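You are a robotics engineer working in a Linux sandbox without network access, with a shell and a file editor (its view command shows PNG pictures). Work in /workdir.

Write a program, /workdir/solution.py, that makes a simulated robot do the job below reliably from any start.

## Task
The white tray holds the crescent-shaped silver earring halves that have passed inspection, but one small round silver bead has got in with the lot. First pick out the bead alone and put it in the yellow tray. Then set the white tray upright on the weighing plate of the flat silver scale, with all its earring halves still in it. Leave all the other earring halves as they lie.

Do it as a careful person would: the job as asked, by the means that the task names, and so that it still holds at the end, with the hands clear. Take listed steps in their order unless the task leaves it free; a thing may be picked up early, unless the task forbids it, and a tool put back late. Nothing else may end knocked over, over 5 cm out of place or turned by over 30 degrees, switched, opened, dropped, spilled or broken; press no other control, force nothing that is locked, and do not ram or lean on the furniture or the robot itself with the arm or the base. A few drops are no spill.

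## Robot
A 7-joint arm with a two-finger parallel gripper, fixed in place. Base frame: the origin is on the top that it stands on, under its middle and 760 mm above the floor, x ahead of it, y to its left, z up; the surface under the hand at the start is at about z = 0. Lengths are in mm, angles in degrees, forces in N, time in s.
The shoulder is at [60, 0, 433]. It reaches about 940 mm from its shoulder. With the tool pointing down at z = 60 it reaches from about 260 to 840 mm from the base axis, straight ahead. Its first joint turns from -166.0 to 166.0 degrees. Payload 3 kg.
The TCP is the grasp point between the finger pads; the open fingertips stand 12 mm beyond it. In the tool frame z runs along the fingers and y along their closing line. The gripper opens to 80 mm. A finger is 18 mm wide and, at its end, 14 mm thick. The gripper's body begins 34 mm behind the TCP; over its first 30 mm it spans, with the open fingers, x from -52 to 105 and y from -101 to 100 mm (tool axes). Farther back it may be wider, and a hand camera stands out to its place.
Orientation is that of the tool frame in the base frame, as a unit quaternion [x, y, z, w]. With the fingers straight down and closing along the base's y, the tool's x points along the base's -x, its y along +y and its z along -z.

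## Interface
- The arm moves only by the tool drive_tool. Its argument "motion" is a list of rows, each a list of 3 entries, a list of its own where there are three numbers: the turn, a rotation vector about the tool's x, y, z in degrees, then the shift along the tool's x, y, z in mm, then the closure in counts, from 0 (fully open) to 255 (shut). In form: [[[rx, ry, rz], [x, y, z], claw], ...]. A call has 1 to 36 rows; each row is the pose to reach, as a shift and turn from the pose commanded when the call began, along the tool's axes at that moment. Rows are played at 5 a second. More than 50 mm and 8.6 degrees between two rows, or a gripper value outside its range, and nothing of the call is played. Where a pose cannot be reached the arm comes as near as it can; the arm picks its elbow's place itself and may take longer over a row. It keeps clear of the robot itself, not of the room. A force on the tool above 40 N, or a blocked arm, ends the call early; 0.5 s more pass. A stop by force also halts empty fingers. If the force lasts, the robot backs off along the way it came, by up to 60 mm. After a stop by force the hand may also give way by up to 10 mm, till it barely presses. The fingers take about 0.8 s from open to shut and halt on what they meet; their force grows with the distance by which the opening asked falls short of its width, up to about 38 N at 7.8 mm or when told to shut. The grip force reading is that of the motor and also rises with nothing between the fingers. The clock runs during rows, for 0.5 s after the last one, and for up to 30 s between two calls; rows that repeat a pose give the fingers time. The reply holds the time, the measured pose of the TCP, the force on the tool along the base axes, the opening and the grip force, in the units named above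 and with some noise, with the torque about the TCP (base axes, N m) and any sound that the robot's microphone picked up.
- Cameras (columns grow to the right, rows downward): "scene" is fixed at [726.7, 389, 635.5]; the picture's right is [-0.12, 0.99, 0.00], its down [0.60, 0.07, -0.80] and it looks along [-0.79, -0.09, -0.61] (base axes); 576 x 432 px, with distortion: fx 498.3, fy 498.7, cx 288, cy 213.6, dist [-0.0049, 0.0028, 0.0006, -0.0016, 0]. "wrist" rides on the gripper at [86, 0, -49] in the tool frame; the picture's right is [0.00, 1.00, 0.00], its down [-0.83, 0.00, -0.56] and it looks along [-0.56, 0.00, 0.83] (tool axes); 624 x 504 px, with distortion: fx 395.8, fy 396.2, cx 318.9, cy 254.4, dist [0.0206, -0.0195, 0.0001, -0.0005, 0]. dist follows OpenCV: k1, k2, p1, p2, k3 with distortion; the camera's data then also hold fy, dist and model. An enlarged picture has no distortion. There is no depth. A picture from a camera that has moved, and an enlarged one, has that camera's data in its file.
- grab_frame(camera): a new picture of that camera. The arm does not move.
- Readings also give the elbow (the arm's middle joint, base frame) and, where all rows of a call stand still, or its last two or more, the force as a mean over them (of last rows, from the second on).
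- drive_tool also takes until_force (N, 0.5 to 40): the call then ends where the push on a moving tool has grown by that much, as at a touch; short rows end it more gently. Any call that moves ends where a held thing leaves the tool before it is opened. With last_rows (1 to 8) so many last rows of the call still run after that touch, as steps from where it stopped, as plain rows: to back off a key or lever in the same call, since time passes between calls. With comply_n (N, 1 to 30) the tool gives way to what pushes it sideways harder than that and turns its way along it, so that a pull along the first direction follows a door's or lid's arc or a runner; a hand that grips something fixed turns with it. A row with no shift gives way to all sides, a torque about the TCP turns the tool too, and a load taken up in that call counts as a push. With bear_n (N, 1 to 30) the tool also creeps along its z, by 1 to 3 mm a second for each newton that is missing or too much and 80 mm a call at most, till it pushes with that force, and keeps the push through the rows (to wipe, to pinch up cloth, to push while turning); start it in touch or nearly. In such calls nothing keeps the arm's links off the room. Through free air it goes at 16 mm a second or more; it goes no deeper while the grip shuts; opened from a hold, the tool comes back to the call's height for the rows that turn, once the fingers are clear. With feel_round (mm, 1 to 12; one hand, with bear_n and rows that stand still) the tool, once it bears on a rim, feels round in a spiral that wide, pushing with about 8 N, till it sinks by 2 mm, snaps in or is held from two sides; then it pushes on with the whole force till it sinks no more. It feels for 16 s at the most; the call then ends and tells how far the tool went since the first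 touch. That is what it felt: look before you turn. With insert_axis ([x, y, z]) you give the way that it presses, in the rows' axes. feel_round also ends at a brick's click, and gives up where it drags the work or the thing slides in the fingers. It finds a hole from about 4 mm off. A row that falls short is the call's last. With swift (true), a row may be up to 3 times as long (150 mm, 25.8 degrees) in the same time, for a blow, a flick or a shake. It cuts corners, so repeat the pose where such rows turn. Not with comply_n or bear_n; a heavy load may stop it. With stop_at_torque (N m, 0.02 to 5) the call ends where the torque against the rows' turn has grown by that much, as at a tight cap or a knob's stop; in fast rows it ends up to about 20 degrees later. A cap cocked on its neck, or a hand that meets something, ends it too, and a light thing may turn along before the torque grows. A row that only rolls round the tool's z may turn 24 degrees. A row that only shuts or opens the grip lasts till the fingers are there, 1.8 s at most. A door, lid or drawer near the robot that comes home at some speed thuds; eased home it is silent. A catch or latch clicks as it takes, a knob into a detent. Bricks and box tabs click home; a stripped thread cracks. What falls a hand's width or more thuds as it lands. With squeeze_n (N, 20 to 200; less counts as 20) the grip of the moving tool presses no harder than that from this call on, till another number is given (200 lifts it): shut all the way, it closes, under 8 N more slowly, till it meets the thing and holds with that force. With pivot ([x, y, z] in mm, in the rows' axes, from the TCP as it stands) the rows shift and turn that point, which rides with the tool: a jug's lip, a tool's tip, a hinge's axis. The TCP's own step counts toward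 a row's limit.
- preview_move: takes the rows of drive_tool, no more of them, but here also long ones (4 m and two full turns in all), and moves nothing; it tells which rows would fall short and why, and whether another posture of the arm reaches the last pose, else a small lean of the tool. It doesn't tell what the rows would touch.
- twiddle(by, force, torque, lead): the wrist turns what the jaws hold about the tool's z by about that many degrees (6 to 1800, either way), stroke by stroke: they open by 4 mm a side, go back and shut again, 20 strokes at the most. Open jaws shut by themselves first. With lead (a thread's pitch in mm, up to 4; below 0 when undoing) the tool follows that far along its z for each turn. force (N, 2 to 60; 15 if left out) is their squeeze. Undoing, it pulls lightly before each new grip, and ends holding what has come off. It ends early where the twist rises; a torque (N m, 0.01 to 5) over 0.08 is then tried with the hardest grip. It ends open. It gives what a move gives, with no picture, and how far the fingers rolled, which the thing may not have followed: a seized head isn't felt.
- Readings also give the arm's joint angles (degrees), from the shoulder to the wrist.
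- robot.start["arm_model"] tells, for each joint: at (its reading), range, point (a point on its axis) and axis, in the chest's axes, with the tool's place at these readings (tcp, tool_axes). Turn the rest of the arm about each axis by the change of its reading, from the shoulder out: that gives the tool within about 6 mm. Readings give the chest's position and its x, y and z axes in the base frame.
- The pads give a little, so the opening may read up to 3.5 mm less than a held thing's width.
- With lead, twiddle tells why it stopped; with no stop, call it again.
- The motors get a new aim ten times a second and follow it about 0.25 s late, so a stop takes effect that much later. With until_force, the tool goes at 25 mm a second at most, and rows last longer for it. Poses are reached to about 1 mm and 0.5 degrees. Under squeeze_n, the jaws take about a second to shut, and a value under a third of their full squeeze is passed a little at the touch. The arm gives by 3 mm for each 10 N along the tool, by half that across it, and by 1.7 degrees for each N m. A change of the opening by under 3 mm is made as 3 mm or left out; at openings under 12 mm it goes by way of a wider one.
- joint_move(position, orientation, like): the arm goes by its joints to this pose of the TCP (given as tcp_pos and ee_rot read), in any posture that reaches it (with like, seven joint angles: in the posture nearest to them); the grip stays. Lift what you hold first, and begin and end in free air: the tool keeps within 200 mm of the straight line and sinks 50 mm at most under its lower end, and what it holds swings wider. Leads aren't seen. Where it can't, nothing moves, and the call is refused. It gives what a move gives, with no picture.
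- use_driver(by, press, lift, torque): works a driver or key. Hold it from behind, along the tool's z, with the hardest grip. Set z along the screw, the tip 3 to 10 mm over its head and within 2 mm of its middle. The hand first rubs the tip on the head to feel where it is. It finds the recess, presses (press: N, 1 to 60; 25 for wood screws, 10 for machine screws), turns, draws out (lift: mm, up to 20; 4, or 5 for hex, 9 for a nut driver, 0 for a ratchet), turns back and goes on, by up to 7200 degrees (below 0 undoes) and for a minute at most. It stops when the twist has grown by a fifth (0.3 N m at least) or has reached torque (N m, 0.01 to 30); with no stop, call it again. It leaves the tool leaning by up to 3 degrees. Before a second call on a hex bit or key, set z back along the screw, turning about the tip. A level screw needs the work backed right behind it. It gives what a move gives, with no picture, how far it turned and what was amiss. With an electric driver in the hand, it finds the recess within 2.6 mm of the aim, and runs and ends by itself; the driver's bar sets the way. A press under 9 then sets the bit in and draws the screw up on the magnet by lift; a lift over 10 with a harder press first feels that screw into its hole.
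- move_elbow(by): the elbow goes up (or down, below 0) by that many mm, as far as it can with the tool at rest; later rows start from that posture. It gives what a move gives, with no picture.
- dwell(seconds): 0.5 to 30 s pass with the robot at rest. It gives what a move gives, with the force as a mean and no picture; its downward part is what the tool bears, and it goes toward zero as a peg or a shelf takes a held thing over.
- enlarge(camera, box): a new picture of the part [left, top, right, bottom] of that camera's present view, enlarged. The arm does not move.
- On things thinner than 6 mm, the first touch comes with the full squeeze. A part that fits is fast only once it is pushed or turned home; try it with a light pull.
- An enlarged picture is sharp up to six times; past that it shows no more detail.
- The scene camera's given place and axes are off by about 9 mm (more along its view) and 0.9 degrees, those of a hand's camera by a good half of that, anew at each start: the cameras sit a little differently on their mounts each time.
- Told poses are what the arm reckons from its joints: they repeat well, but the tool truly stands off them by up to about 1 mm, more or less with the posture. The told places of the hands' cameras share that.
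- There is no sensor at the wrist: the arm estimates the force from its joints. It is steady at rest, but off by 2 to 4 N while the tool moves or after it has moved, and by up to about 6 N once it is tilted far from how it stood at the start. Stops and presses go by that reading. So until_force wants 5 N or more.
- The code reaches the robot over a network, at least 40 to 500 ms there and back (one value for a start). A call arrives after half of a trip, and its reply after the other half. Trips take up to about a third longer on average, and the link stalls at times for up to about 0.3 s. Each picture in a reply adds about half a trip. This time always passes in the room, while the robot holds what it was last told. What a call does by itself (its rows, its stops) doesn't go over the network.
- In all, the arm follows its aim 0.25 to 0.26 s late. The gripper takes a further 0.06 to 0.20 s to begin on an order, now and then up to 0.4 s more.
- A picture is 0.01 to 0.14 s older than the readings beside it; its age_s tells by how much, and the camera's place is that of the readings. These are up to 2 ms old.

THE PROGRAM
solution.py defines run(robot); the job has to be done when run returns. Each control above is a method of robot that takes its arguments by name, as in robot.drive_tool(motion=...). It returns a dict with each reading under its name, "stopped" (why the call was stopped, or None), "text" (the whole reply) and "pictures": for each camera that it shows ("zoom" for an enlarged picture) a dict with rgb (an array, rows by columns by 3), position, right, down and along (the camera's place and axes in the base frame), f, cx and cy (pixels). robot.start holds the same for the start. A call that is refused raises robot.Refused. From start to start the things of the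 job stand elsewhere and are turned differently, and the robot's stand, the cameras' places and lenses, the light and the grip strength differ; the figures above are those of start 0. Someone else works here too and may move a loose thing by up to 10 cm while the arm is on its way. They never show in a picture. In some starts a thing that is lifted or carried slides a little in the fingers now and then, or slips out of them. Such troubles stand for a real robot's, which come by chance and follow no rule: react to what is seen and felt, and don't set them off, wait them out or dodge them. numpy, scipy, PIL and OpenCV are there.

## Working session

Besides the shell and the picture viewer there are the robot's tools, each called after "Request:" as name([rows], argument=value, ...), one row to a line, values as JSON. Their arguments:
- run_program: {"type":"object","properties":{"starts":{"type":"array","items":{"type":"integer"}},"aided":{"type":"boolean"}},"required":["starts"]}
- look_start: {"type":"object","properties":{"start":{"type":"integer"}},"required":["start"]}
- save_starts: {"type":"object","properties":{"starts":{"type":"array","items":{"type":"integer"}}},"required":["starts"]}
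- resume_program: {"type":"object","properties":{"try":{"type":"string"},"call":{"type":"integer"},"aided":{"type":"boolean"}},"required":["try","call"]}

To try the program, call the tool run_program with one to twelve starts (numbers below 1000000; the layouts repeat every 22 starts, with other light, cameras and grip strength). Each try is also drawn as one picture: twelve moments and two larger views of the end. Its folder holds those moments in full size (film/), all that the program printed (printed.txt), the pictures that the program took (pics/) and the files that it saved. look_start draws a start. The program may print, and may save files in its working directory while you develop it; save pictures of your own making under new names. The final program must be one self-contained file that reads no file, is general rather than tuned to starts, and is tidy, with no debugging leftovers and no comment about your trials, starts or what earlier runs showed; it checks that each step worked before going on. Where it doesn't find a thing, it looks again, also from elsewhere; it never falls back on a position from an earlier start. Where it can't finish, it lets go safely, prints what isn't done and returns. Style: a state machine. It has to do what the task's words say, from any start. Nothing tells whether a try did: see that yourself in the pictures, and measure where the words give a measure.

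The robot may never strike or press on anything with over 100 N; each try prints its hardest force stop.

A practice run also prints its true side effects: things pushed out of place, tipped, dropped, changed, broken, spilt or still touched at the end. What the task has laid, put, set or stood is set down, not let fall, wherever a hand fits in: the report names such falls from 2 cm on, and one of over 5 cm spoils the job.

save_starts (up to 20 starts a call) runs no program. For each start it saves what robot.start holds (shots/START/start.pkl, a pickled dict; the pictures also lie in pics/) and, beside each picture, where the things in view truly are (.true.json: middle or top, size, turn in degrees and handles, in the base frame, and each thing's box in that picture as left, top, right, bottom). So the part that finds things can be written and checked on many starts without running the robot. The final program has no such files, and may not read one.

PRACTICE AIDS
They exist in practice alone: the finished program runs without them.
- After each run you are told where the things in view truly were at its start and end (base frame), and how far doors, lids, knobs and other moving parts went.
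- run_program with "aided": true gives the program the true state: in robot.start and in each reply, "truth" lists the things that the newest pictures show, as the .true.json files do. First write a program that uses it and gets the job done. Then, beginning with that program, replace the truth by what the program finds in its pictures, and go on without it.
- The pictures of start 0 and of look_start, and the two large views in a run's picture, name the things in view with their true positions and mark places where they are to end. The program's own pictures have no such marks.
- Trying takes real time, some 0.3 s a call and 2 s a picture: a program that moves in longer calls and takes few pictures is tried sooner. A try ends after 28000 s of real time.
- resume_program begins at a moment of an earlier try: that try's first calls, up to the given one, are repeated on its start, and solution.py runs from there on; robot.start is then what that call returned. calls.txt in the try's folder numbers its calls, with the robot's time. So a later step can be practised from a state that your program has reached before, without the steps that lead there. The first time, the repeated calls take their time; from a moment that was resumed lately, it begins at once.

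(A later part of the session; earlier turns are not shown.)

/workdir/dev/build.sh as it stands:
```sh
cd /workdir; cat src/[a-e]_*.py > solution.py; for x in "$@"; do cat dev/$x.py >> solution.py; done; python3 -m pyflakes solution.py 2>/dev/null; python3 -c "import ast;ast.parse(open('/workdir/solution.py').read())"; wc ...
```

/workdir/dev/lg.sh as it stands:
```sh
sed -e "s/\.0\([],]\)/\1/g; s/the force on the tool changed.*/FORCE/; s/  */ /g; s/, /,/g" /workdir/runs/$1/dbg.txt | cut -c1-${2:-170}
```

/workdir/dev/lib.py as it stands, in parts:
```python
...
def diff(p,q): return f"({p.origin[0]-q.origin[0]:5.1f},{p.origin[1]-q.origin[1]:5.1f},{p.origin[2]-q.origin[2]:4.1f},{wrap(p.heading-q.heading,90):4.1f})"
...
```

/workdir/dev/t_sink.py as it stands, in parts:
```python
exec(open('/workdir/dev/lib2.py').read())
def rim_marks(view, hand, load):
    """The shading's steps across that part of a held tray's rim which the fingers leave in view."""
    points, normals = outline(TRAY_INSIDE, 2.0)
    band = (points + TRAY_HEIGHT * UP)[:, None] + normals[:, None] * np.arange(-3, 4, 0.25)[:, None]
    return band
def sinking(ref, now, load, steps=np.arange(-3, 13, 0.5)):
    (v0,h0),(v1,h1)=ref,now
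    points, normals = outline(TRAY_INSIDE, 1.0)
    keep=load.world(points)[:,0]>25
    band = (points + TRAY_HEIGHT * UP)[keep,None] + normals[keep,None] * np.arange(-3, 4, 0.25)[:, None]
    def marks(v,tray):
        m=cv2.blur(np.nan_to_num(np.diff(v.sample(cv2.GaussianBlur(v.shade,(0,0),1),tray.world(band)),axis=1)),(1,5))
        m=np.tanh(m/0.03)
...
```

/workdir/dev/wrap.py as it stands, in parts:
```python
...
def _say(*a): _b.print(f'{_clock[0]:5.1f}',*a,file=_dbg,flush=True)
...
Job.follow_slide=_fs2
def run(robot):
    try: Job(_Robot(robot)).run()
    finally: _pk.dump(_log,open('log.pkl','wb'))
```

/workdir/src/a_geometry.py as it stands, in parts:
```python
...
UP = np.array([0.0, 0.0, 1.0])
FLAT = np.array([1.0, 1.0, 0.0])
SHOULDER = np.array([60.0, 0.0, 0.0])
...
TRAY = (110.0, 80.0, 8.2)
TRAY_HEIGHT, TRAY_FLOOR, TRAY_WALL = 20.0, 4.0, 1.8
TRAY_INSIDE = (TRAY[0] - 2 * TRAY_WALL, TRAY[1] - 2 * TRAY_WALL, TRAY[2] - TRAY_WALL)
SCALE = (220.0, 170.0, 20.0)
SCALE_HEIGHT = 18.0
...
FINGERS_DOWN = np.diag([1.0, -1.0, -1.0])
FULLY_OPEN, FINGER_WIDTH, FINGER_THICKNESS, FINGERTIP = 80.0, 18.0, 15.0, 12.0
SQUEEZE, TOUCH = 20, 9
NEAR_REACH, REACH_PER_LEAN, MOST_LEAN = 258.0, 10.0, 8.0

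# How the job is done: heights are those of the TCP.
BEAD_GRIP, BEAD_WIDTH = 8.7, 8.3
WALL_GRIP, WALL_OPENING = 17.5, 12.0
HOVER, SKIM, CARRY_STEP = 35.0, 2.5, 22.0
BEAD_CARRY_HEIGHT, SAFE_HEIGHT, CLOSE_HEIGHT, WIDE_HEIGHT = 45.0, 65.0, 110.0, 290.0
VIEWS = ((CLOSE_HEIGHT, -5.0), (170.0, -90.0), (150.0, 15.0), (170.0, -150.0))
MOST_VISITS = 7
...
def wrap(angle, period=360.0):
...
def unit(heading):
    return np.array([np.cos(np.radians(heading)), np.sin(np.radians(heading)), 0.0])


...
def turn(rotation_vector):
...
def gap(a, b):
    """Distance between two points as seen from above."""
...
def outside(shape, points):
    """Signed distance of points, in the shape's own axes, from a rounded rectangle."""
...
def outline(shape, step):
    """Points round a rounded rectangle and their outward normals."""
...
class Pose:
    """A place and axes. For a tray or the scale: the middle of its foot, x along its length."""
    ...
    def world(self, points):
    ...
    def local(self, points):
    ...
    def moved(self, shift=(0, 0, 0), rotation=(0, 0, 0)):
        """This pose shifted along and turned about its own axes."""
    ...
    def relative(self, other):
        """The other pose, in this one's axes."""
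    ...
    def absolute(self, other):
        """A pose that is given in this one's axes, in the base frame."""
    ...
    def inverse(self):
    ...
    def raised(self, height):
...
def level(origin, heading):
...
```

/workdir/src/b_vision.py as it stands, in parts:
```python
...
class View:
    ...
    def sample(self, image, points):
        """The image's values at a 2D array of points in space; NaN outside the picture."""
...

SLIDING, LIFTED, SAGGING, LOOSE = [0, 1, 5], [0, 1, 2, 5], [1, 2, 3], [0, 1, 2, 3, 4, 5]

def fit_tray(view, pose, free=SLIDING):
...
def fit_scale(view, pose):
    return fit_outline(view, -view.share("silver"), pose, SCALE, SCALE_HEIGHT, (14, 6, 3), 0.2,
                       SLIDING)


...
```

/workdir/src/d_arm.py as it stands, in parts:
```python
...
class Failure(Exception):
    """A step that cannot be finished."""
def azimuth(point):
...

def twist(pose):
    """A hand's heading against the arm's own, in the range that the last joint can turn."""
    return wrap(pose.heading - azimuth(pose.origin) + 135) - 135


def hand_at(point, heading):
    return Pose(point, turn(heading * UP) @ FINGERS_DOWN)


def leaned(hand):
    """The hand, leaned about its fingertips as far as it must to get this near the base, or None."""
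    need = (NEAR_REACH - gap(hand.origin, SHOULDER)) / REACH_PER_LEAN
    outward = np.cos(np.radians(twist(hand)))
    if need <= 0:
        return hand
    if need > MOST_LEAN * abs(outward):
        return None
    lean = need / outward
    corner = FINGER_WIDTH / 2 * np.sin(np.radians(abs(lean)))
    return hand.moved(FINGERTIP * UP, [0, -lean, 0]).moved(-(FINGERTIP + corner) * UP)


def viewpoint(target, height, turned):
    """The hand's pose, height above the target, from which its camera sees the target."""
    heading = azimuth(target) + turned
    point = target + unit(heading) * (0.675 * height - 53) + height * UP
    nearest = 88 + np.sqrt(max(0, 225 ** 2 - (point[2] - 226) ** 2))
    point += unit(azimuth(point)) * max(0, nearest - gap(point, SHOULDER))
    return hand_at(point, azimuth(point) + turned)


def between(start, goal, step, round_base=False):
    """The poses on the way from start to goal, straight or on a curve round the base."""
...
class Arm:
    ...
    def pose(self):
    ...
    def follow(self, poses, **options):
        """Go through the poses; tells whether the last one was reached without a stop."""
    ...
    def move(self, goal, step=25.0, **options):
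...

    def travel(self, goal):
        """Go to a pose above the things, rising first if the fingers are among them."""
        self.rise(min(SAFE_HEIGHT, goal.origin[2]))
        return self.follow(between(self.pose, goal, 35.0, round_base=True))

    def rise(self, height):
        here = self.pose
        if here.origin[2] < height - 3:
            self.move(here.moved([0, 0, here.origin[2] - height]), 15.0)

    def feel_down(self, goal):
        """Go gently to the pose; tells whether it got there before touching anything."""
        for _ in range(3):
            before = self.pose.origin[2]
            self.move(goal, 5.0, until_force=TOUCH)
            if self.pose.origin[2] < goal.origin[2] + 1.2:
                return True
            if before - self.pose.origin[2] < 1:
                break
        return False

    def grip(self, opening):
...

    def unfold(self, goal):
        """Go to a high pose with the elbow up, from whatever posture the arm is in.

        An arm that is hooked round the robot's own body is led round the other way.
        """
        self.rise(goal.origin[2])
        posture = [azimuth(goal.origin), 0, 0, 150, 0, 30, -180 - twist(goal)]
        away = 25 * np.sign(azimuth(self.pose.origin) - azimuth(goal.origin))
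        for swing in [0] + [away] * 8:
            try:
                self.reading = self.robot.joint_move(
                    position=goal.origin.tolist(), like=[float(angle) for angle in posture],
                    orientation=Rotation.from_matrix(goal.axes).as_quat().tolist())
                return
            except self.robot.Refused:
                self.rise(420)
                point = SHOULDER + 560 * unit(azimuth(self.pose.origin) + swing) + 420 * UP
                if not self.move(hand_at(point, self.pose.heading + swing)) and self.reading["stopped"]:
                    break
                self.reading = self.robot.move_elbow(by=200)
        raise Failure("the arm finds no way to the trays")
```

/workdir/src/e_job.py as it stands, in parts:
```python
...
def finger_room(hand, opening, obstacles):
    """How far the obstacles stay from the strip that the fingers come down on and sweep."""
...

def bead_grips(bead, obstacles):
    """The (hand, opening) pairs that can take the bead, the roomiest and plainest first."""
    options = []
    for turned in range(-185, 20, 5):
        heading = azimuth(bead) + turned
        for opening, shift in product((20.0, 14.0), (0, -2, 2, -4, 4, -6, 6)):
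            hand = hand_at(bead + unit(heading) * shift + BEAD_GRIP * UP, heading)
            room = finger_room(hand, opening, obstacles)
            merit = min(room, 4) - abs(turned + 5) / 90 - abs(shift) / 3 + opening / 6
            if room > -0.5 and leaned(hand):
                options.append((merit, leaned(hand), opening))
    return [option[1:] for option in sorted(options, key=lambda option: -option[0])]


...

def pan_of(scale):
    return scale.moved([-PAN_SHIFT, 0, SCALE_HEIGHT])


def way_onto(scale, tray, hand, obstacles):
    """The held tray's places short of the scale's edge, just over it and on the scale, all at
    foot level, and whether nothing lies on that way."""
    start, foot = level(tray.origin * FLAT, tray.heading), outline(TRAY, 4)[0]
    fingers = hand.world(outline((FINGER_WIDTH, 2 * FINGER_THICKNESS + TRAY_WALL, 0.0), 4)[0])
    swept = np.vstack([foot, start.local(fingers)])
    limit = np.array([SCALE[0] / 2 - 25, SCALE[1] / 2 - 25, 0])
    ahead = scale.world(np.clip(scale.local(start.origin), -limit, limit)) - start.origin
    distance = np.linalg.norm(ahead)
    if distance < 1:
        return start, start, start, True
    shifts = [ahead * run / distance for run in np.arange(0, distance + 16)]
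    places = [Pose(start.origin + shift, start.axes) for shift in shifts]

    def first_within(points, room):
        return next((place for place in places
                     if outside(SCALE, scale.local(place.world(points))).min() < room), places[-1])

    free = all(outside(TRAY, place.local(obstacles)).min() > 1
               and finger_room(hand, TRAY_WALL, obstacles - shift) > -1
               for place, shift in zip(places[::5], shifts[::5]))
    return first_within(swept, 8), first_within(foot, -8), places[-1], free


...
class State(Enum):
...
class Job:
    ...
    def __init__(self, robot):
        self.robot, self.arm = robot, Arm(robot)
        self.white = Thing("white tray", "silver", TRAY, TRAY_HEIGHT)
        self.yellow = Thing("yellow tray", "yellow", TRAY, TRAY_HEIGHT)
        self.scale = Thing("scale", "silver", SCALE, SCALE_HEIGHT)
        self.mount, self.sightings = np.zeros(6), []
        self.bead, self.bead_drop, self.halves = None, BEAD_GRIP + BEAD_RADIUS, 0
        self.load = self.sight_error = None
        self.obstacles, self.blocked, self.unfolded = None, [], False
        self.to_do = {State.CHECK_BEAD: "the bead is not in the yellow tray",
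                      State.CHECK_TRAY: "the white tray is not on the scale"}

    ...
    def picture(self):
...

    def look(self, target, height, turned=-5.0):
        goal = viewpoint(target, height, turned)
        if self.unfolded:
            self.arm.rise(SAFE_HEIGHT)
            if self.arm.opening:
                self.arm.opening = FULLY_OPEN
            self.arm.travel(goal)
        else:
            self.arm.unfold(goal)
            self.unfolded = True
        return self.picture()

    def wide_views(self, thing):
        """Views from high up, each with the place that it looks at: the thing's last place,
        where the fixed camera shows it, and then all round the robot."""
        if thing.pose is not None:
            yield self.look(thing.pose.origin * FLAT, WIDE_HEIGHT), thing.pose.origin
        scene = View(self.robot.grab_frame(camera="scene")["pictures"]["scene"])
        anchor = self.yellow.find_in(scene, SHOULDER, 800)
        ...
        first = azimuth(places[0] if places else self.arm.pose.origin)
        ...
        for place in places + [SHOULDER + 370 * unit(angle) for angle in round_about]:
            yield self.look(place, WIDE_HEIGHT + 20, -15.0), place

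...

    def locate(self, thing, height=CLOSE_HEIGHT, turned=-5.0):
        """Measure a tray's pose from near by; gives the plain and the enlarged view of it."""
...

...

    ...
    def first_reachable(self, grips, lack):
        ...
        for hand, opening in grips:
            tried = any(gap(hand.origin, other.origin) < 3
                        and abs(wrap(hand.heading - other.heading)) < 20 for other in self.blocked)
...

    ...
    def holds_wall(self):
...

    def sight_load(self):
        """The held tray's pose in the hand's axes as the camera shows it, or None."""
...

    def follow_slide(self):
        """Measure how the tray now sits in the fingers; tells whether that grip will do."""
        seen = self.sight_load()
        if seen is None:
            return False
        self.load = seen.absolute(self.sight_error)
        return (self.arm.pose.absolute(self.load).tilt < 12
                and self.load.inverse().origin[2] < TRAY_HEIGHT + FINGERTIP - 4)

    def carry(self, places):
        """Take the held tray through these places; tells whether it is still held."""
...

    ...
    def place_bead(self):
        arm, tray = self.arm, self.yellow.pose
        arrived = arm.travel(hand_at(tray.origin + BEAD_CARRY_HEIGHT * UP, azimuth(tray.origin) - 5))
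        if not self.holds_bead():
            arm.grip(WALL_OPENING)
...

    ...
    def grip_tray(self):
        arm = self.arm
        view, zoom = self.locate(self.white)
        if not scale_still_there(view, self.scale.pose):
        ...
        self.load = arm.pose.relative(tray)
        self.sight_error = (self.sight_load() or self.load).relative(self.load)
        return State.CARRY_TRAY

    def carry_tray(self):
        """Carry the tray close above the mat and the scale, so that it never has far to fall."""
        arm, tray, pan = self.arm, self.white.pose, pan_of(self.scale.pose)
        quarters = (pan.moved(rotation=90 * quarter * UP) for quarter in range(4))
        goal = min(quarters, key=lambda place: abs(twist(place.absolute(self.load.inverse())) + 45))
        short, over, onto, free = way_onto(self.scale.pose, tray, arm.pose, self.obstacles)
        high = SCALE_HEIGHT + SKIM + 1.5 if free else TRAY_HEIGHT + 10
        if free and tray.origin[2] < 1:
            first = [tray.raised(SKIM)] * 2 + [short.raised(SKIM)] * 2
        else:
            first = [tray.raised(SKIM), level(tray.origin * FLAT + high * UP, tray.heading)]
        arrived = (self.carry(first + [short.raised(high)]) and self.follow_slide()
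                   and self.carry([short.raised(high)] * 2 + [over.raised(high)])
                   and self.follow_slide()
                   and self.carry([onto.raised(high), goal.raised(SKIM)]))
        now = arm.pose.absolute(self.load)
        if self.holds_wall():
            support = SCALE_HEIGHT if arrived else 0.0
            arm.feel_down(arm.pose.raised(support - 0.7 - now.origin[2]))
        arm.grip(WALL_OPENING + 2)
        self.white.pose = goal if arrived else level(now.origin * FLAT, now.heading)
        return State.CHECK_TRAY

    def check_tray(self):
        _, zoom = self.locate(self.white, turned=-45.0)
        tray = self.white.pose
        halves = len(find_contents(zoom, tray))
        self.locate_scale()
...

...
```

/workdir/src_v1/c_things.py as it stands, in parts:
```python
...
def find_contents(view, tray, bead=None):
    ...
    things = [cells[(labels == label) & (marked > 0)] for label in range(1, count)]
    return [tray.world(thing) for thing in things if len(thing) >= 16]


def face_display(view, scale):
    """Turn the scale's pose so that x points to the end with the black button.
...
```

View /tmp/a.png

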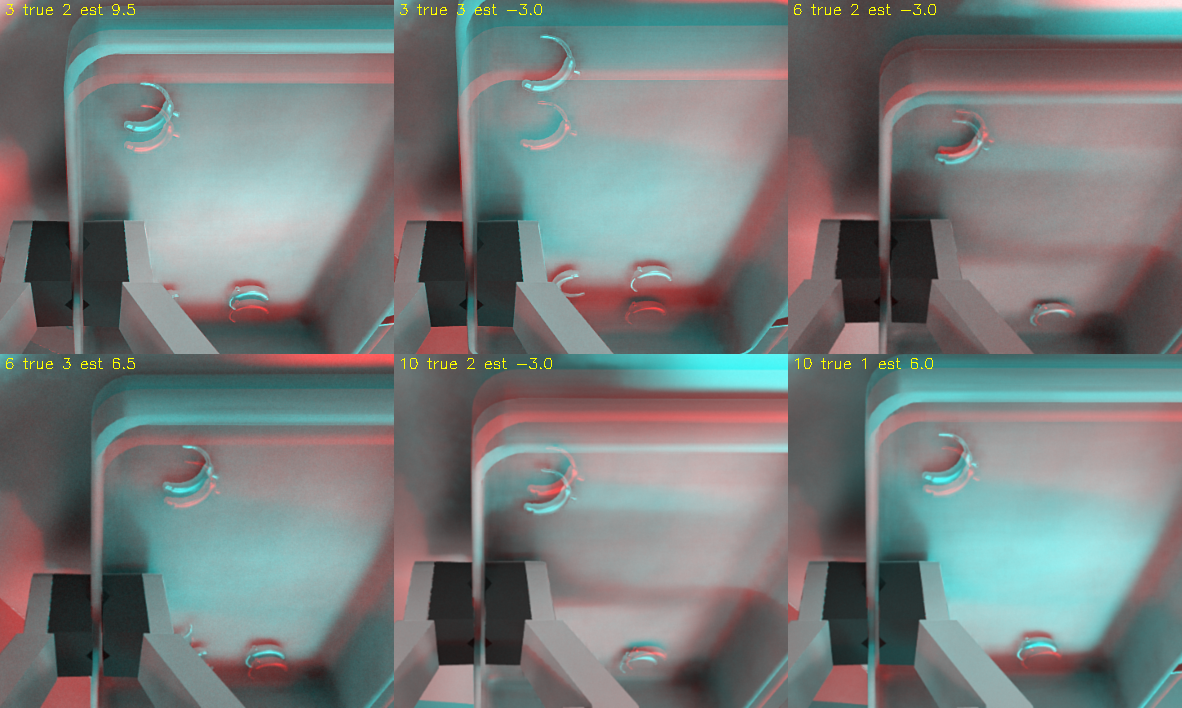

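```bash
cd /workdir && cat > dev/ed.py <<'E'
def sub(path, old, new):
    s=open(path).read()
    assert s.count(old)==1, (path, old, s.count(old))
    open(path,'w').write(s.replace(old,new))
def span(path, start, end, new):
    s=open(path).read();a=s.index(start);b=s.index(end,a+1) if end else len(s)
    open(path,'w').write(s[:a]+new+s[b:])
A,B,C,D,E=[f'/workdir/src/{n}.py' for n in 'a_geometry b_vision c_things d_arm e_job'.split()]
E
python3 - <<'E'
exec(open('/workdir/dev/ed.py').read())
sub(A,'VIEWS = ((CLOSE_HEIGHT, -5.0), (170.0, -90.0), (150.0, 15.0), (170.0, -150.0))','USUAL_TWIST, MIDDLE_TWIST = -40.0, -135.0\nVIEWS = ((CLOSE_HEIGHT, USUAL_TWIST), (170.0, -110.0), (150.0, 10.0), (170.0, -170.0))')
sub(A,'NEAR_REACH, REACH_PER_LEAN, MOST_LEAN = 258.0, 10.0, 8.0','HAND_BODY = np.array(list(product((-52.0, 105.0), (-101.0, 0.0, 101.0), (-34.0,))))\nNEAR_REACH, REACH_PER_LEAN, MOST_LEAN, BASE_RADIUS = 258.0, 10.0, 8.0, 150.0')
sub(B,'SLIDING, LIFTED, SAGGING, LOOSE = [0, 1, 5], [0, 1, 2, 5], [1, 2, 3], [0, 1, 2, 3, 4, 5]','SLIDING, LIFTED, LOOSE = [0, 1, 5], [0, 1, 2, 5], [0, 1, 2, 3, 4, 5]')
sub(B,'''SCALE_HEIGHT, (14, 6, 3), 0.2,
                       SLIDING)''','''SCALE_HEIGHT, (14, 8), 0.2, SLIDING)''')
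sub(C,'len(thing) >= 16]','len(thing) >= 40]')
sub(C,'''def face_display(''','''def rim_marks(view, hand, load):
    """The steps in shade across the end of a held tray that the hand's camera has before it."""
    points, normals = outline(TRAY_INSIDE, 1.0)
    ahead = load.world(points)[:, 0] > 25
    band = points[ahead, None] + normals[ahead, None] * np.arange(-3, 4, 0.25)[:, None]
    shade = view.sample(cv2.GaussianBlur(view.shade, (0, 0), 1.0),
                        hand.world(load.world(band + TRAY_HEIGHT * UP)))
    marks = np.tanh(cv2.blur(np.nan_to_num(np.diff(shade, axis=1)), (1, 5)) / 0.03)
    return marks / (np.linalg.norm(marks) + 1e-9)


def face_display(''')
span(D,'def twist(','def hand_at(','''def twist(pose):
    """A hand's heading against the arm's own, in the range that the last joint can turn."""
    return wrap(pose.heading - azimuth(pose.origin) - MIDDLE_TWIST) + MIDDLE_TWIST


''')
span(D,'def leaned(','def viewpoint(','''def leaned(hand):
    """The hand, leaned about its fingertips as far as it must to get this near the base.

    Gives None where it would have to lean too far, or would meet the base.
    """
    outward = unit(azimuth(hand.origin))
    need = ((NEAR_REACH - gap(hand.origin, SHOULDER)) / REACH_PER_LEAN
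            + np.degrees(hand.axes[:, 2] @ outward))
    effect = hand.axes[:, 0] @ outward
    if (need > MOST_LEAN * abs(effect)
            or min(gap(point, SHOULDER) for point in hand.world(HAND_BODY)) < BASE_RADIUS):
        return None
    lean = need / effect if need > 0 else 0.0
    corner = FINGER_WIDTH / 2 * np.sin(np.radians(abs(lean)))
    return hand.moved(FINGERTIP * UP, [0, -lean, 0]).moved(-(FINGERTIP + corner) * UP)


''')
span(D,'    def travel(','    def rise(','''    def travel(self, goal):
        """Go to a pose above the things, in a fresh posture if the present one does not get there."""
        self.rise(min(SAFE_HEIGHT, goal.origin[2]))
        if self.follow(between(self.pose, goal, 35.0, round_base=True)):
            return True
        if self.reading["stopped"] or abs(self.reading["joint angles"][4]) < 90:
            return False
        return (self.straighten(viewpoint(self.pose.origin * FLAT, WIDE_HEIGHT, USUAL_TWIST))
                and self.follow(between(self.pose, goal, 35.0, round_base=True)))

''')
span(D,'    def unfold(',None,'''    def straighten(self, goal):
        """Go by the joints to a high pose, elbow up and wrist in line; tells whether it could."""
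        self.rise(goal.origin[2])
        posture = [azimuth(goal.origin), 0, 0, 150, 0, 30, -180 - twist(goal)]
        try:
            self.reading = self.robot.joint_move(
                position=goal.origin.tolist(), like=[float(angle) for angle in posture],
                orientation=Rotation.from_matrix(goal.axes).as_quat().tolist())
        except self.robot.Refused:
            return False
        return not self.reading["stopped"]

    def unfold(self, goal):
        """Go to a high pose from whatever posture the arm is in.

        An arm that is hooked round the robot's own body is led round the other way.
        """
        swing = 25 * np.sign(azimuth(self.pose.origin) - azimuth(goal.origin))
        for step in range(9):
            if self.straighten(goal):
                return
            self.rise(420)
            turned = swing if step else 0
            point = SHOULDER + 560 * unit(azimuth(self.pose.origin) + turned) + 420 * UP
            self.move(hand_at(point, self.pose.heading + turned))
            if self.reading["stopped"]:
                break
            self.reading = self.robot.move_elbow(by=200)
        raise Failure("the arm finds no way to the trays")
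''')
span(E,'def bead_grips(','def pan_of(','''def best_first(options):
    """The (hand, opening) pairs within the arm's reach, of (merit, hand, opening) triples."""
    for _, hand, opening in sorted(options, key=lambda option: -option[0]):
        hand = leaned(hand)
        if hand is not None and hand.world(HAND_BODY)[:, 2].min() > TRAY_HEIGHT + 6:
            yield hand, opening


def bead_grips(bead, obstacles):
    """The ways to take the bead, the roomiest and plainest first."""
    options = []
    for turned, opening, shift in product(range(-220, 11, 5), (20.0, 14.0), (0, -2, 2, -4, 4, -6, 6)):
        heading = azimuth(bead) + turned
        hand = hand_at(bead * FLAT + unit(heading) * shift + (bead[2] + BEAD_GRIP) * UP, heading)
        room = finger_room(hand, opening, obstacles)
        if room > -0.5:
            merit = min(room, 4) - abs(turned - USUAL_TWIST) / 90 - abs(shift) / 3 + opening / 6
            options.append((merit, hand, opening))
    return best_first(options)


def wall_grips(tray, contents, obstacles):
    """The ways to pinch a long wall of the tray, the roomiest and best poised first."""
    load = tray.local(contents)[:, 1].mean() if len(contents) else 0.0
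    options = []
    for side, shift, turned in product((1, -1), (0, -5, 5, -10, 10, -16, 16), (0, 180)):
        wall = tray.moved([shift, side * (TRAY[1] - TRAY_WALL) / 2, WALL_GRIP], turned * UP)
        hand = Pose(wall.origin, wall.axes @ FINGERS_DOWN)
        room = finger_room(hand, WALL_OPENING, contents)
        if hand.origin[2] < TRAY_HEIGHT + FINGERTIP:
            room = min(room, finger_room(hand, WALL_OPENING, obstacles) + 2)
        if room > 0:
            merit = (min(room, 2) - abs(shift) / 8 - abs(twist(hand) - MIDDLE_TWIST) / 180
                     + 0.5 * (side * load > 0))
            options.append((merit, hand, WALL_OPENING))
    return best_first(options)


''')
sub(E,'''    """The held tray's places short of the scale's edge, just over it and on the scale, all at
    foot level, and whether nothing lies on that way."""''','''    """The held tray's places short of the scale's edge and on the scale, both at the mat's
    level, and whether nothing lies on that way."""''')
sub(E,'return start, start, start, True','return start, start, True')
span(E,'''
    def first_within(''','''    free = all(''','''    short = next(place for place in places
                 if outside(SCALE, scale.local(place.world(swept))).min() < 8)
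''')
sub(E,'return first_within(swept, 8), first_within(foot, -8), places[-1], free','return short, places[-1], free')
sub(E,'''    start, foot = level(tray.origin * FLAT, tray.heading), outline(TRAY, 4)[0]
''','''    start = level(tray.origin * FLAT, tray.heading)
''')
sub(E,'np.vstack([foot, start.local(fingers)])','np.vstack([outline(TRAY, 4)[0], start.local(fingers)])')
sub(E,'self.load = self.sight_error = None','self.load = self.marks = None')
sub(E,'def look(self, target, height, turned=-5.0):','def look(self, target, height, turned=USUAL_TWIST):')
sub(E,'height=CLOSE_HEIGHT, turned=-5.0):','height=CLOSE_HEIGHT, turned=USUAL_TWIST):')
sub(E,'WIDE_HEIGHT + 20, -15.0)','WIDE_HEIGHT + 20, -20.0)')
sub(E,'gap(hand.origin, other.origin) < 3','gap(hand.origin, other.origin) < 8')
span(E,'    def sight_load(','    def carry(','''    def follow_slide(self):
        """Measure how far the tray has slid down in the fingers; tells whether the grip will do."""
        view, hand = self.picture(), self.arm.pose
        sunk = max(np.arange(0, 13, 0.5), key=lambda depth: np.sum(
            self.marks * rim_marks(view, hand, self.load.moved(-depth * UP))))
        self.load = self.load.moved(-sunk * UP)
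        return sunk < 7

''')
sub(E,'azimuth(tray.origin) - 5))','heading))')
sub(E,'''        arm, tray = self.arm, self.yellow.pose
''','''        arm, tray = self.arm, self.yellow.pose
        heading = tray.heading + wrap(arm.pose.heading - tray.heading, 90)
''')
sub(E,'self.sight_error = (self.sight_load() or self.load).relative(self.load)','self.marks = rim_marks(self.picture(), arm.pose, self.load)')
span(E,'    def carry_tray(','    def check_tray(','''    def carry_tray(self):
        """Carry the tray close above the mat and the scale, so that it never has far to fall."""
        arm, tray, scale = self.arm, self.white.pose, self.scale.pose
        quarters = [pan_of(scale).moved(rotation=90 * quarter * UP) for quarter in range(4)]
        goal = min((place for place in quarters
                    if abs(twist(place.absolute(self.load.inverse())) - MIDDLE_TWIST) < 120),
                   key=lambda place: abs(wrap(place.heading - tray.heading)))
        short, onto, free = way_onto(scale, tray, arm.pose, self.obstacles)
        high = SCALE_HEIGHT + CLEARANCE if free else TRAY_HEIGHT + 10
        if free and tray.origin[2] < 1:
            first = [tray.raised(SKIM)] * 2 + [short.raised(SKIM)] * 2
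        else:
            first = [tray.raised(SKIM), level(tray.origin * FLAT + high * UP, tray.heading)]
        if self.carry(first + [short.raised(high)]) and self.follow_slide():
            self.carry([short.raised(high)] * 2 + [onto.raised(high), goal.raised(CLEARANCE)])
        place = arm.pose.absolute(self.load)
        support = SCALE_HEIGHT if outside(SCALE, scale.local(place.origin)) < -15 else 0.0
        if self.holds_wall() and not support and gap(place.origin, short.origin) > 4:
            self.carry([short.raised(high)])
            place = arm.pose.absolute(self.load)
        if self.holds_wall():
            arm.feel_down(arm.pose.raised(support - 0.7 - place.origin[2]))
        arm.grip(WALL_OPENING + 2)
        self.white.pose = level(place.origin * FLAT + support * UP, place.heading)
        return State.CHECK_TRAY

''')
sub(E,'self.locate(self.white, turned=-45.0)','self.locate(self.white)')
sub(A,'HOVER, SKIM, CARRY_STEP = 35.0, 2.5, 22.0','HOVER, SKIM, CLEARANCE, CARRY_STEP = 35.0, 2.5, 4.5, 22.0')
sub(A,'BEAD_GRIP, BEAD_WIDTH = 8.7, 8.3','BEAD_GRIP, BEAD_WIDTH = 8.7, 8.3')
E
sh dev/build.sh wrap
```

```text
1132 solution.py
```

Request:
run_program(starts=[4,3,7], aided=true)

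```text
start 4: the program crashed; ended at 73 s after 45 calls; force stops 0; side effects: good tray is still touched; picture: runs/031_start4/film.png
truly, at the start (base frame, mm): silver bead middle [181.0, -198.0, 9.0], turned -45.0 degrees; bent parts tray middle [273.0, -314.0, 10.0], turned 143.0 degrees; good parts tray middle [177.0, -198.0, 10.0], turned -42.0 degrees; bench scale pan top [97.0, -376.0, 18.0], turned -43.0 degrees; recast drawer middle [451.0, -528.0, 178.0], slid to 0.0 (shut 0.0, open 105.0); magnifying glass middle [407.0, -258.0, 9.0], turned -30.0 degrees; samples drawer middle [451.0, -528.0, 126.0], slid to 0.0 (shut 0.0, open 105.0); broken parts tray middle [251.0, -124.0, 10.0], turned -49.0 degrees; bent drawer middle [384.0, -595.0, 178.0], slid to 0.0 (shut 0.0, open 105.0); lid middle [548.0, -413.0, 51.0], turned -41.0 degrees; gold drawer middle [451.0, -528.0, 74.0], slid to 0.0 (shut 0.0, open 105.0); parts shovel middle [283.0, -466.0, 7.0], turned -113.0 degrees; beads drawer middle [384.0, -595.0, 126.0], slid to 0.0 (shut 0.0, open 105.0); packing box middle [548.0, -413.0, 26.0], turned -41.0 degrees; small parts chest middle [386.0, -598.0, 108.0], turned -135.0 degrees; black drawer middle [384.0, -595.0, 74.0], slid to 0.0 (shut 0.0, open 105.0)
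truly, at the end (base frame, mm): silver bead middle [272.0, -314.0, 9.0], turned -136.0 degrees; bent parts tray middle [273.0, -314.0, 10.0], turned 143.0 degrees; good parts tray middle [148.0, -231.0, 33.0], turned -43.0 degrees; bench scale pan top [97.0, -376.0, 18.0], turned -43.0 degrees; set-aside earring half middle [149.0, -191.0, 28.0], turned 105.0 degrees; set-aside earring half middle [188.0, -235.0, 28.0], turned 175.0 degrees; set-aside earring half middle [125.0, -197.0, 28.0], turned 24.0 degrees; set-aside earring half middle [111.0, -216.0, 28.0], turned -45.0 degrees; broken parts tray middle [251.0, -124.0, 10.0], turned -49.0 degrees; bench scale middle [85.0, -389.0, 9.0], turned -43.0 degrees; tweezers leaf middle [-23.0, -333.0, 4.0], turned to -0.0 degrees (shut 0.0, open 6.0); steel tweezers middle [-20.0, -323.0, 4.0], turned 33.0 degrees; magnifying glass middle [407.0, -258.0, 9.0], turned -30.0 degrees; parts shovel middle [283.0, -466.0, 7.0], turned -113.0 degrees; bench scale tare button middle [67.0, -489.0, 19.0], slid to -0.0 (shut 0.0, open 2.0); steel weighing dish middle [145.0, -534.0, 15.0], turned -45.0 degrees
truly, parts that move: recast drawer slides from 0 (shut) to 105 (open) mm: 0 at the start, 0 to 0 on the way, 0 at the end; samples drawer slides from 0 (shut) to 105 (open) mm: 0 at the start, 0 to 0 on the way, 0 at the end; bent drawer slides from 0 (shut) to 105 (open) mm: 0 at the start, 0 to 0 on the way, 0 at the end; gold drawer slides from 0 (shut) to 105 (open) mm: 0 at the start, 0 to 0 on the way, 0 at the end; beads drawer slides from 0 (shut) to 105 (open) mm: 0 at the start, 0 to 0 on the way, 0 at the end; black drawer slides from 0 (shut) to 105 (open) mm: 0 at the start, 0 to 0 on the way, 0 at the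 end; rose drawer slides from 0 (shut) to 105 (open) mm: 0 at the start, 0 to 0 on the way, 0 at the end; bench scale tare button slides from 0 (shut) to 2 (open) mm: -0 at the start, -0 to -0 on the way, -0 at the end
Traceback (most recent call last):
  File "solution.py", line 1131, in run
    try: Job(_Robot(robot)).run()
         ~~~~~~~~~~~~~~~~~~~~~~^^
  File "solution.py", line 749, in run
    state = getattr(self, state.name.lower())()
  File "solution.py", line 1104, in g
    t=_t.process_time();r=fn(*a,**k);_say('  ',name,_f(r),f'[{_t.process_time()-t:.1f}s]' if _t.process_time()-t>1 else '');return r
                          ~~^^^^^^^^
  File "solution.py", line 1058, in carry_tray
    if self.carry(first + [short.raised(high)]) and self.follow_slide():
                                                    ~~~~~~~~~~~~~~~~~^^
  File "solution.py", line 1128, in _fs2
    r=_fs(s);_say('   hold',_f(s.load.inverse()),'tray',_f(s.arm.pose.absolute(s.load)));return r
  File "solution.py", line 1104, in g
    t=_t.process_time();r=fn(*a,**k);_say('  ',name,_f(r),f'[{_t.process_time()-t:.1f}s]' if _t.process_time()-t>1 else '');return r
                          ~~^^^^^^^^
  File "solution.py", line 929, in follow_slide
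    sunk = max(np.arange(0, 13, 0.5), key=lambda depth: np.sum(
  File "solution.py", line 930, in <lambda>
    self.marks * rim_marks(view, hand, self.load.moved(-depth * UP))))
    ~~~~~~~~~~~^~~~~~~~~~~~~~~~~~~~~~~~~~~~~~~~~~~~~~~~~~~~~~~~~~~~~
ValueError: operands could not be broadcast together with shapes (131,27) (132,27)

start 3: the program ran to its end; ended at 96 s after 56 calls; force stops 0; side effects: none; picture: runs/031_start3/film.png
truly, at the start (base frame, mm): silver bead middle [269.0, 181.0, 9.0], turned 45.0 degrees; bent parts tray middle [410.0, 321.0, 10.0], turned 46.0 degrees; good parts tray middle [269.0, 177.0, 10.0], turned 48.0 degrees; bench scale pan top [446.0, 97.0, 18.0], turned 47.0 degrees; set-aside earring half middle [272.0, 218.0, 5.0], turned -95.0 degrees; magnifying glass middle [329.0, 407.0, 9.0], turned 60.0 degrees; recast drawer middle [599.0, 451.0, 178.0], slid to 0.0 (shut 0.0, open 105.0); broken parts tray middle [195.0, 251.0, 10.0], turned 41.0 degrees; samples drawer middle [599.0, 451.0, 126.0], slid to 0.0 (shut 0.0, open 105.0); set-aside earring half middle [253.0, 140.0, 5.0], turned 45.0 degrees; parts shovel middle [536.0, 283.0, 7.0], turned -23.0 degrees; bent drawer middle [666.0, 383.0, 178.0], slid to 0.0 (shut 0.0, open 105.0); lid middle [484.0, 548.0, 51.0], turned 49.0 degrees; gold drawer middle [599.0, 451.0, 74.0], slid to 0.0 (shut 0.0, open 105.0); beads drawer middle [666.0, 383.0, 126.0], slid to 0.0 (shut 0.0, open 105.0); bench scale middle [460.0, 85.0, 9.0], turned 47.0 degrees
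truly, at the end (base frame, mm): silver bead middle [410.0, 322.0, 9.0], turned 113.0 degrees; bent parts tray middle [410.0, 321.0, 10.0], turned 46.0 degrees; good parts tray middle [447.0, 99.0, 28.0], turned 47.0 degrees; bench scale pan top [446.0, 97.0, 18.0], turned 47.0 degrees; bench scale tare button middle [560.0, 66.0, 19.0], slid to -0.0 (shut 0.0, open 2.0); steel weighing dish middle [605.0, 145.0, 15.0], turned 45.0 degrees; set-aside earring half middle [431.0, 62.0, 23.0], turned 44.0 degrees; bench scale middle [460.0, 85.0, 9.0], turned 47.0 degrees; set-aside earring half middle [451.0, 139.0, 23.0], turned -96.0 degrees; set-aside earring half middle [412.0, 76.0, 23.0], turned 114.0 degrees; set-aside earring half middle [407.0, 100.0, 23.0], turned -166.0 degrees; tweezers leaf middle [404.0, -23.0, 4.0], turned to -0.0 degrees (shut 0.0, open 6.0); steel tweezers middle [394.0, -20.0, 4.0], turned 123.0 degrees; parts shovel middle [536.0, 283.0, 7.0], turned -23.0 degrees; bent drawer middle [666.0, 383.0, 178.0], slid to 0.0 (shut 0.0, open 105.0); seconds drawer middle [734.0, 316.0, 74.0], slid to 0.0 (shut 0.0, open 105.0)
truly, parts that move: recast drawer slides from 0 (shut) to 105 (open) mm: 0 at the start, 0 to 0 on the way, 0 at the end; samples drawer slides from 0 (shut) to 105 (open) mm: 0 at the start, 0 to 0 on the way, 0 at the end; bent drawer slides from 0 (shut) to 105 (open) mm: 0 at the start, 0 to 0 on the way, 0 at the end; gold drawer slides from 0 (shut) to 105 (open) mm: 0 at the start, 0 to 0 on the way, 0 at the end; beads drawer slides from 0 (shut) to 105 (open) mm: 0 at the start, 0 to 0 on the way, 0 at the end; bench scale tare button slides from 0 (shut) to 2 (open) mm: -0 at the start, -0 to -0 on the way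, -0 at the end; tweezers leaf turns from 0 (shut) to 6 (open) degrees: -0 at the start, -0 to -0 on the way, -0 at the end; copper drawer slides from 0 (shut) to 105 (open) mm: 0 at the start, 0 to 0 on the way, 0 at the end
Done.

start 7: the program ran to its end; ended at 91 s after 54 calls; force stops 0; side effects: none; picture: runs/031_start7/film.png
truly, at the start (base frame, mm): silver bead middle [269.0, 181.0, 9.0], turned 45.0 degrees; bent parts tray middle [354.0, 269.0, 10.0], turned 43.0 degrees; good parts tray middle [269.0, 177.0, 10.0], turned 48.0 degrees; bench scale pan top [446.0, 97.0, 18.0], turned 47.0 degrees; recast drawer middle [599.0, 451.0, 178.0], slid to 0.0 (shut 0.0, open 105.0); sample earring half middle [568.0, 443.0, 117.0], turned -135.0 degrees; bent drawer middle [666.0, 383.0, 178.0], slid to 0.0 (shut 0.0, open 105.0); bent earring half middle [669.0, 364.0, 169.0], turned -104.0 degrees; samples drawer middle [599.0, 451.0, 126.0], slid to 0.0 (shut 0.0, open 105.0); beads drawer middle [666.0, 383.0, 126.0], slid to 0.0 (shut 0.0, open 105.0); gold drawer middle [599.0, 451.0, 74.0], slid to 0.0 (shut 0.0, open 105.0); small parts chest middle [669.0, 386.0, 108.0], turned -45.0 degrees; rose drawer middle [734.0, 316.0, 178.0], slid to 0.0 (shut 0.0, open 105.0); parts shovel middle [536.0, 283.0, 7.0], turned -23.0 degrees; black drawer middle [666.0, 383.0, 74.0], slid to 0.0 (shut 0.0, open 105.0); rings drawer middle [734.0, 316.0, 126.0], slid to 0.0 (shut 0.0, open 105.0)
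truly, at the end (base frame, mm): silver bead middle [354.0, 269.0, 9.0], turned 42.0 degrees; bent parts tray middle [354.0, 269.0, 10.0], turned 43.0 degrees; good parts tray middle [447.0, 97.0, 28.0], turned 47.0 degrees; bench scale pan top [446.0, 97.0, 18.0], turned 47.0 degrees; bench scale tare button middle [560.0, 66.0, 19.0], slid to -0.0 (shut 0.0, open 2.0); steel weighing dish middle [605.0, 145.0, 15.0], turned 45.0 degrees; set-aside earring half middle [431.0, 61.0, 23.0], turned 44.0 degrees; bench scale middle [460.0, 85.0, 9.0], turned 47.0 degrees; set-aside earring half middle [452.0, 138.0, 23.0], turned -97.0 degrees; set-aside earring half middle [412.0, 75.0, 23.0], turned 114.0 degrees; set-aside earring half middle [407.0, 99.0, 23.0], turned -166.0 degrees; tweezers leaf middle [404.0, -23.0, 4.0], turned to -0.0 degrees (shut 0.0, open 6.0); steel tweezers middle [394.0, -20.0, 4.0], turned 123.0 degrees; rose drawer middle [734.0, 316.0, 178.0], slid to 0.0 (shut 0.0, open 105.0); rings drawer middle [734.0, 316.0, 126.0], slid to 0.0 (shut 0.0, open 105.0); parts shovel middle [536.0, 283.0, 7.0], turned -23.0 degrees
truly, parts that move: recast drawer slides from 0 (shut) to 105 (open) mm: 0 at the start, 0 to 0 on the way, 0 at the end; bent drawer slides from 0 (shut) to 105 (open) mm: 0 at the start, 0 to 0 on the way, 0 at the end; samples drawer slides from 0 (shut) to 105 (open) mm: 0 at the start, 0 to 0 on the way, 0 at the end; beads drawer slides from 0 (shut) to 105 (open) mm: 0 at the start, 0 to 0 on the way, 0 at the end; gold drawer slides from 0 (shut) to 105 (open) mm: 0 at the start, 0 to 0 on the way, 0 at the end; rose drawer slides from 0 (shut) to 105 (open) mm: 0 at the start, 0 to 0 on the way, 0 at the end;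 black drawer slides from 0 (shut) to 105 (open) mm: 0 at the start, 0 to 0 on the way, 0 at the end; rings drawer slides from 0 (shut) to 105 (open) mm: 0 at the start, 0 to 0 on the way, 0 at the end
Done.
```

```bash
cd /workdir && python3 - <<'E'
exec(open('/workdir/dev/ed.py').read())
span(C,'def rim_marks(','def face_display(','''def rim_marks(view, hand, load, sunk=0.0):
    """The steps in shade across the end of a held tray that the hand's camera has before it."""
    points, normals = outline(TRAY_INSIDE, 1.0)
    ahead = load.world(points)[:, 0] > 25
    band = points[ahead, None] + normals[ahead, None] * np.arange(-3, 4, 0.25)[:, None]
    shade = view.sample(cv2.GaussianBlur(view.shade, (0, 0), 1.0),
                        hand.world(load.world(band + (TRAY_HEIGHT - sunk) * UP)))
    marks = np.tanh(cv2.blur(np.nan_to_num(np.diff(shade, axis=1)), (1, 5)) / 0.03)
    return marks / (np.linalg.norm(marks) + 1e-9)


''')
sub(E,'''        sunk = max(np.arange(0, 13, 0.5), key=lambda depth: np.sum(
            self.marks * rim_marks(view, hand, self.load.moved(-depth * UP))))
''','''        sunk = max(np.arange(0, 13, 0.5),
                   key=lambda depth: np.sum(self.marks * rim_marks(view, hand, self.load, depth)))
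''')
E
sh dev/build.sh wrap; for r in 031_start3 031_start4; do sh dev/lg.sh $r 130 | grep -v -E "pic|spot_tray|settled|find_by|face_d|can_reach True"; done
```

```text
1132 solution.py
 2.6 drive 2 [332.3,308.2,309.7] 180 [47,-12,2,152,1,40,48] Fz 0.1 w 80.1 
 8.4 joint 0 [387.5,212.7,309.8] 13 [35,-16,-2,156,-1,40,-159] Fz 0.8 w 80.1 
 8.4 survey State.CALIBRATE [2.6s]
 13.9 drive 14 [329.8,142.9,170.3] -82 [21,1,7,172,1,7,-71] Fz 1.3 w 80.1 
 18.6 drive 12 [293.8,175,110.1] -3 [43,19,-16,168,-38,-8,-110] Fz -0.3 w 80.1 
 18.6 fit_mount ([2.8,5,-1.6,0.4,0.1,-0.2] P(268.4,176.6,0.0 h48.1 t0.0) 0.07) 
 18.6 calibrate State.FIND_YELLOW [1.9s]
 22.2 drive 7 [428,325.6,109.3] 1 [20,31,17,134,-29,18,-119] Fz -0.2 w 80.1 
 22.2 find_yellow State.FIND_BEAD 
 25.1 drive 7 [289.1,176.5,109] -2 [46,20,-20,167,-47,-10,-104] Fz -0.7 w 80.1 
 25.1 find_bead [268.4,180.6,8.5] 
 25.1 find_contents ([147] [155] [128] [209]) 
 25.1 find_bead State.PICK_BEAD 
 27.9 drive 3 [268.4,180,52.4] 1 [58,37,-23,164,-37,-23,-107] Fz 0.3 w 19.6 
 27.9 find_bead [268.4,180.6,8.5] 
 30.8 drive 9 [268.3,180.9,17.5] 1 [58,46,-21,160,-34,-28,-107] Fz 0.9 w 19.6 
 30.8 feel_down True 
 32.7 drive 3 [268.3,180.9,17.6] 1 [58,46,-21,160,-34,-28,-107] Fz 0.9 w 8.0 
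 34.0 drive 3 [268.4,181,44.5] 1 [57,39,-22,163,-37,-24,-107] Fz -0.5 w 8.0 
 40.8 drive 30 [384.1,293.2,44.7] 141 [62,39,-10,136,53,8,40] Fz -0.1 w 8.0 
 43.1 drive 8 [409.9,321.3,45.5] 92 [73,44,-21,129,60,17,87] Fz -2.0 w 8.0 
 43.1 still_there True 
 45.6 drive 7 [409.6,320.6,17.4] 91 [70,48,-18,126,63,14,85] Fz 0.1 w 8.0 
 45.6 feel_down True 
 47.1 drive 3 [409.5,320.7,17.4] 91 [70,48,-18,126,63,14,85] Fz 0.1 w 20.3 
 47.1 place_bead State.CHECK_BEAD 
 48.8 drive 5 [408.9,320.7,65.4] 91 [76,41,-24,132,58,18,89] Fz 0.1 w 20.3 
 55.5 drive 30 [426.7,321.9,101.4] -50 [32,31,7,136,-14,14,-79] Fz -0.5 w 79.4 
 58.0 drive 8 [431.7,321.5,109.7] 1 [21,31,16,135,-28,18,-120] Fz -0.7 w 79.4 
 58.0 find_bead [409.4,321.9,8.5] 
 58.0 check_bead State.FIND_SCALE 
 63.6 drive 12 [587.3,41.9,309.3] -16 [-16,7,20,130,-3,44,-157] Fz 1.1 w 79.4 
 63.6 fit_scale (1.00 P(460.3,85.2,0.0 h137.2 t0.0) [138]) 
 63.6 find_scale State.GRIP_TRAY [1.3s]
 67.3 drive 12 [288.5,176.8,111.1] -2 [43,19,-17,167,-47,-8,-104] Fz -0.6 w 79.4 
 67.3 fit_scale (0.13 P(460.7,85.6,0.0 h-42.6 t0.0) [18]) 
 67.3 scale_still_there True 
 67.3 find_contents ([111] [148] [133] [173]) 
 67.3 things_on_mat [2233] 
 72.9 drive 19 [239.5,201.8,52.4] -132 [40,35,11,167,18,-22,-15] Fz -0.7 w 11.5 
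 72.9 still_there True 
 75.6 drive 8 [239.2,202.9,17.3] -132 [40,44,10,162,16,-26,-15] Fz 0.4 w 11.5 
 75.6 feel_down True 
 77.8 drive 3 [239.3,203,17.4] -132 [40,44,10,162,16,-26,-15] Fz 0.5 w 2.4 
 77.8 grip_tray State.CARRY_TRAY 
 77.8 way_onto (P(302.3,146.9,0.0 h48.1 t0.0) P(368.7,89,0.0 h48.1 t0.0) True) 
 80.5 drive 8 [273.3,172.9,40.3] -132 [34,38,7,165,11,-23,-19] Fz 0.3 w 2.4 
 80.5 follow_slide True 
 80.5 hold P(0.3,39.4,17.4 h179.8 t0.3) tray P(302.5,146.4,23.0 h48.1 t0.3)
 83.8 drive 11 [418.7,124.9,38.9] -133 [19,37,0,150,0,-6,-28] Fz 0.0 w 2.4 
 85.0 drive 2 [418.7,125,38.7] -133 [19,37,0,150,0,-6,-28] Fz 1.6 w 2.4 stopped in row 2: FORCE
 85.0 feel_down False 
 86.8 drive 3 [418.7,124.9,38.7] -133 [19,37,0,150,0,-6,-28] Fz 0.6 w 14.3 
 86.8 carry_tray State.CHECK_TRAY 
 88.2 drive 3 [418.8,124.9,64.8] -133 [19,31,0,152,0,-3,-28] Fz -0.5 w 14.3 
 92.1 drive 16 [466.7,89,128.5] -28 [-15,22,20,149,-38,13,-112] Fz 0.3 w 79.4 
 92.1 find_contents ([143] [155] [142] [201]) 
 95.2 drive 8 [587.4,18.2,288.9] -38 [-34,10,36,131,-9,41,-134] Fz 0.6 w 79.4 
 95.2 fit_scale (1.00 P(460.2,85.1,0.0 h137.1 t0.0) [138]) 
 95.2 check_tray State.DONE 
 5.3 joint 0 [231.3,-344.2,310.2] -84 [-59,-17,-4,157,-2,40,-158] Fz -1.7 w 80.1 
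 5.3 survey State.CALIBRATE [2.7s]
 11.5 drive 15 [143.8,-293,169.8] 176 [-76,1,2,172,1,7,-70] Fz -2.3 w 80.1 
 16.5 drive 12 [188,-250.2,110.4] -103 [-57,18,-14,170,-29,-9,-118] Fz -3.1 w 80.1 
 16.5 fit_mount ([6.6,-1,-2.4,-0.2,-0.5,0.2] P(176.8,-197.1,0.0 h137.7 t0.0) 0.08) 
 16.5 calibrate State.FIND_YELLOW [1.9s]
 20.2 drive 5 [275.8,-332.1,110.2] -97 [-70,23,6,152,-28,5,-118] Fz -2.8 w 80.1 
 20.2 find_yellow State.FIND_BEAD 
 23.2 drive 5 [188.8,-248.4,110.4] -102 [-54,19,-16,170,-33,-10,-115] Fz -2.4 w 80.1 
 23.2 find_bead [181.4,-196.3,8.5] 
 23.2 find_contents ([233] [156] [210] [112]) 
 23.2 find_bead State.PICK_BEAD 
 26.9 drive 4 [181.3,-199.6,51.9] -83 [-44,38,-21,169,-34,-26,-127] Fz -1.4 w 20.0 
 26.9 find_bead [180.9,-196.3,8.5] 
 30.1 drive 8 [182.2,-196.5,18] -83 [-47,46,-15,165,-25,-30,-133] Fz -1.2 w 20.0 
 30.1 feel_down True 
 32.4 drive 3 [181.7,-196.5,17.8] -83 [-47,46,-15,165,-25,-29,-133] Fz -0.8 w 7.9 
 34.3 drive 3 [182.2,-197.9,45.2] -83 [-48,39,-16,169,-27,-26,-133] Fz -2.3 w 8.1 
 38.1 drive 14 [273.3,-313.2,44.3] -173 [-56,36,2,151,7,-6,-69] Fz -2.6 w 8.1 
 38.1 still_there True 
 40.8 drive 7 [273.3,-313,18.2] -173 [-56,41,1,148,7,-9,-68] Fz 0.3 w 8.1 
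 40.8 feel_down True 
 42.4 drive 3 [273.2,-313,18.2] -173 [-56,41,1,148,7,-9,-68] Fz 0.3 w 20.0 
 42.4 place_bead State.CHECK_BEAD 
 44.2 drive 5 [272.3,-312.8,64.9] -173 [-55,31,0,153,7,-4,-68] Fz -0.2 w 20.0 
 47.5 drive 12 [271.1,-334.1,110.1] -97 [-68,23,5,153,-22,5,-124] Fz -2.0 w 80.1 
 47.5 find_bead [272.2,-313.2,8.5] 
 47.5 check_bead State.FIND_SCALE 
 53.7 drive 12 [63.2,-532.6,310.8] -110 [-98,7,8,130,-2,44,-159] Fz -1.7 w 80.1 
 53.7 fit_scale (0.95 P(85.8,-389.1,0.0 h46.7 t0.0) [131]) 
 53.7 find_scale State.GRIP_TRAY [1.2s]
 57.6 drive 12 [190.8,-249.5,110.3] -103 [-56,18,-11,171,-20,-10,-124] Fz 0.0 w 80.1 
 57.6 fit_scale (0.20 P(83.9,-387.8,0.0 h-133.5 t0.0) [28]) 
 57.6 scale_still_there True 
 57.6 find_contents ([245] [152] [212] [127]) 
 57.6 things_on_mat [3404] 
 61.9 drive 10 [205.2,-169.9,53.2] -42 [-32,38,-23,170,-33,-25,-158] Fz -2.5 w 21.1 
 63.2 drive 3 [205.6,-169.8,53.4] -42 [-31,38,-23,170,-33,-25,-158] Fz -2.2 w 12.1 
 63.2 still_there True 
 66.7 drive 9 [203.5,-168.6,17.5] -42 [-36,46,-15,166,-22,-29,-166] Fz -1.3 w 12.1 
 66.7 feel_down True 
 69.0 drive 3 [203.7,-168.6,17.6] -42 [-36,46,-15,166,-22,-29,-166] Fz -0.7 w 2.4 
 69.0 grip_tray State.CARRY_TRAY 
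 69.0 way_onto (P(147.6,-231.1,0.0 h137.7 t0.0) P(90.3,-297.9,0.0 h137.7 t0.0) True) 
 71.9 drive 8 [174.4,-202.9,39.7] -42 [-44,40,-19,168,-28,-25,-172] Fz -2.7 w 2.4 
```

```bash
cd /workdir && python3 - <<'E'
exec(open('/workdir/dev/ed.py').read())
sub(E,'heading = tray.heading + wrap(arm.pose.heading - tray.heading, 90)','heading = azimuth(tray.origin) + twist(arm.pose)')
sub(D,'''        for _ in range(3):
            before''','''        for attempt in range(3):
            before''')
sub(D,'if before - self.pose.origin[2] < 1:','if attempt and before - self.pose.origin[2] < 1:')
w=open('dev/wrap.py').read()
w=w.replace("def run(robot):","""_st=still_there
def still_there(v,t):
    a,f,_=fit_tray(v,t);_say('   agreed',round(a,2),round(gap(f.origin,t.origin),1));return _st(v,t)
def run(robot):""")
open('dev/wrap.py','w').write(w)
E
sh dev/build.sh wrap
```

```text
1135 solution.py
```

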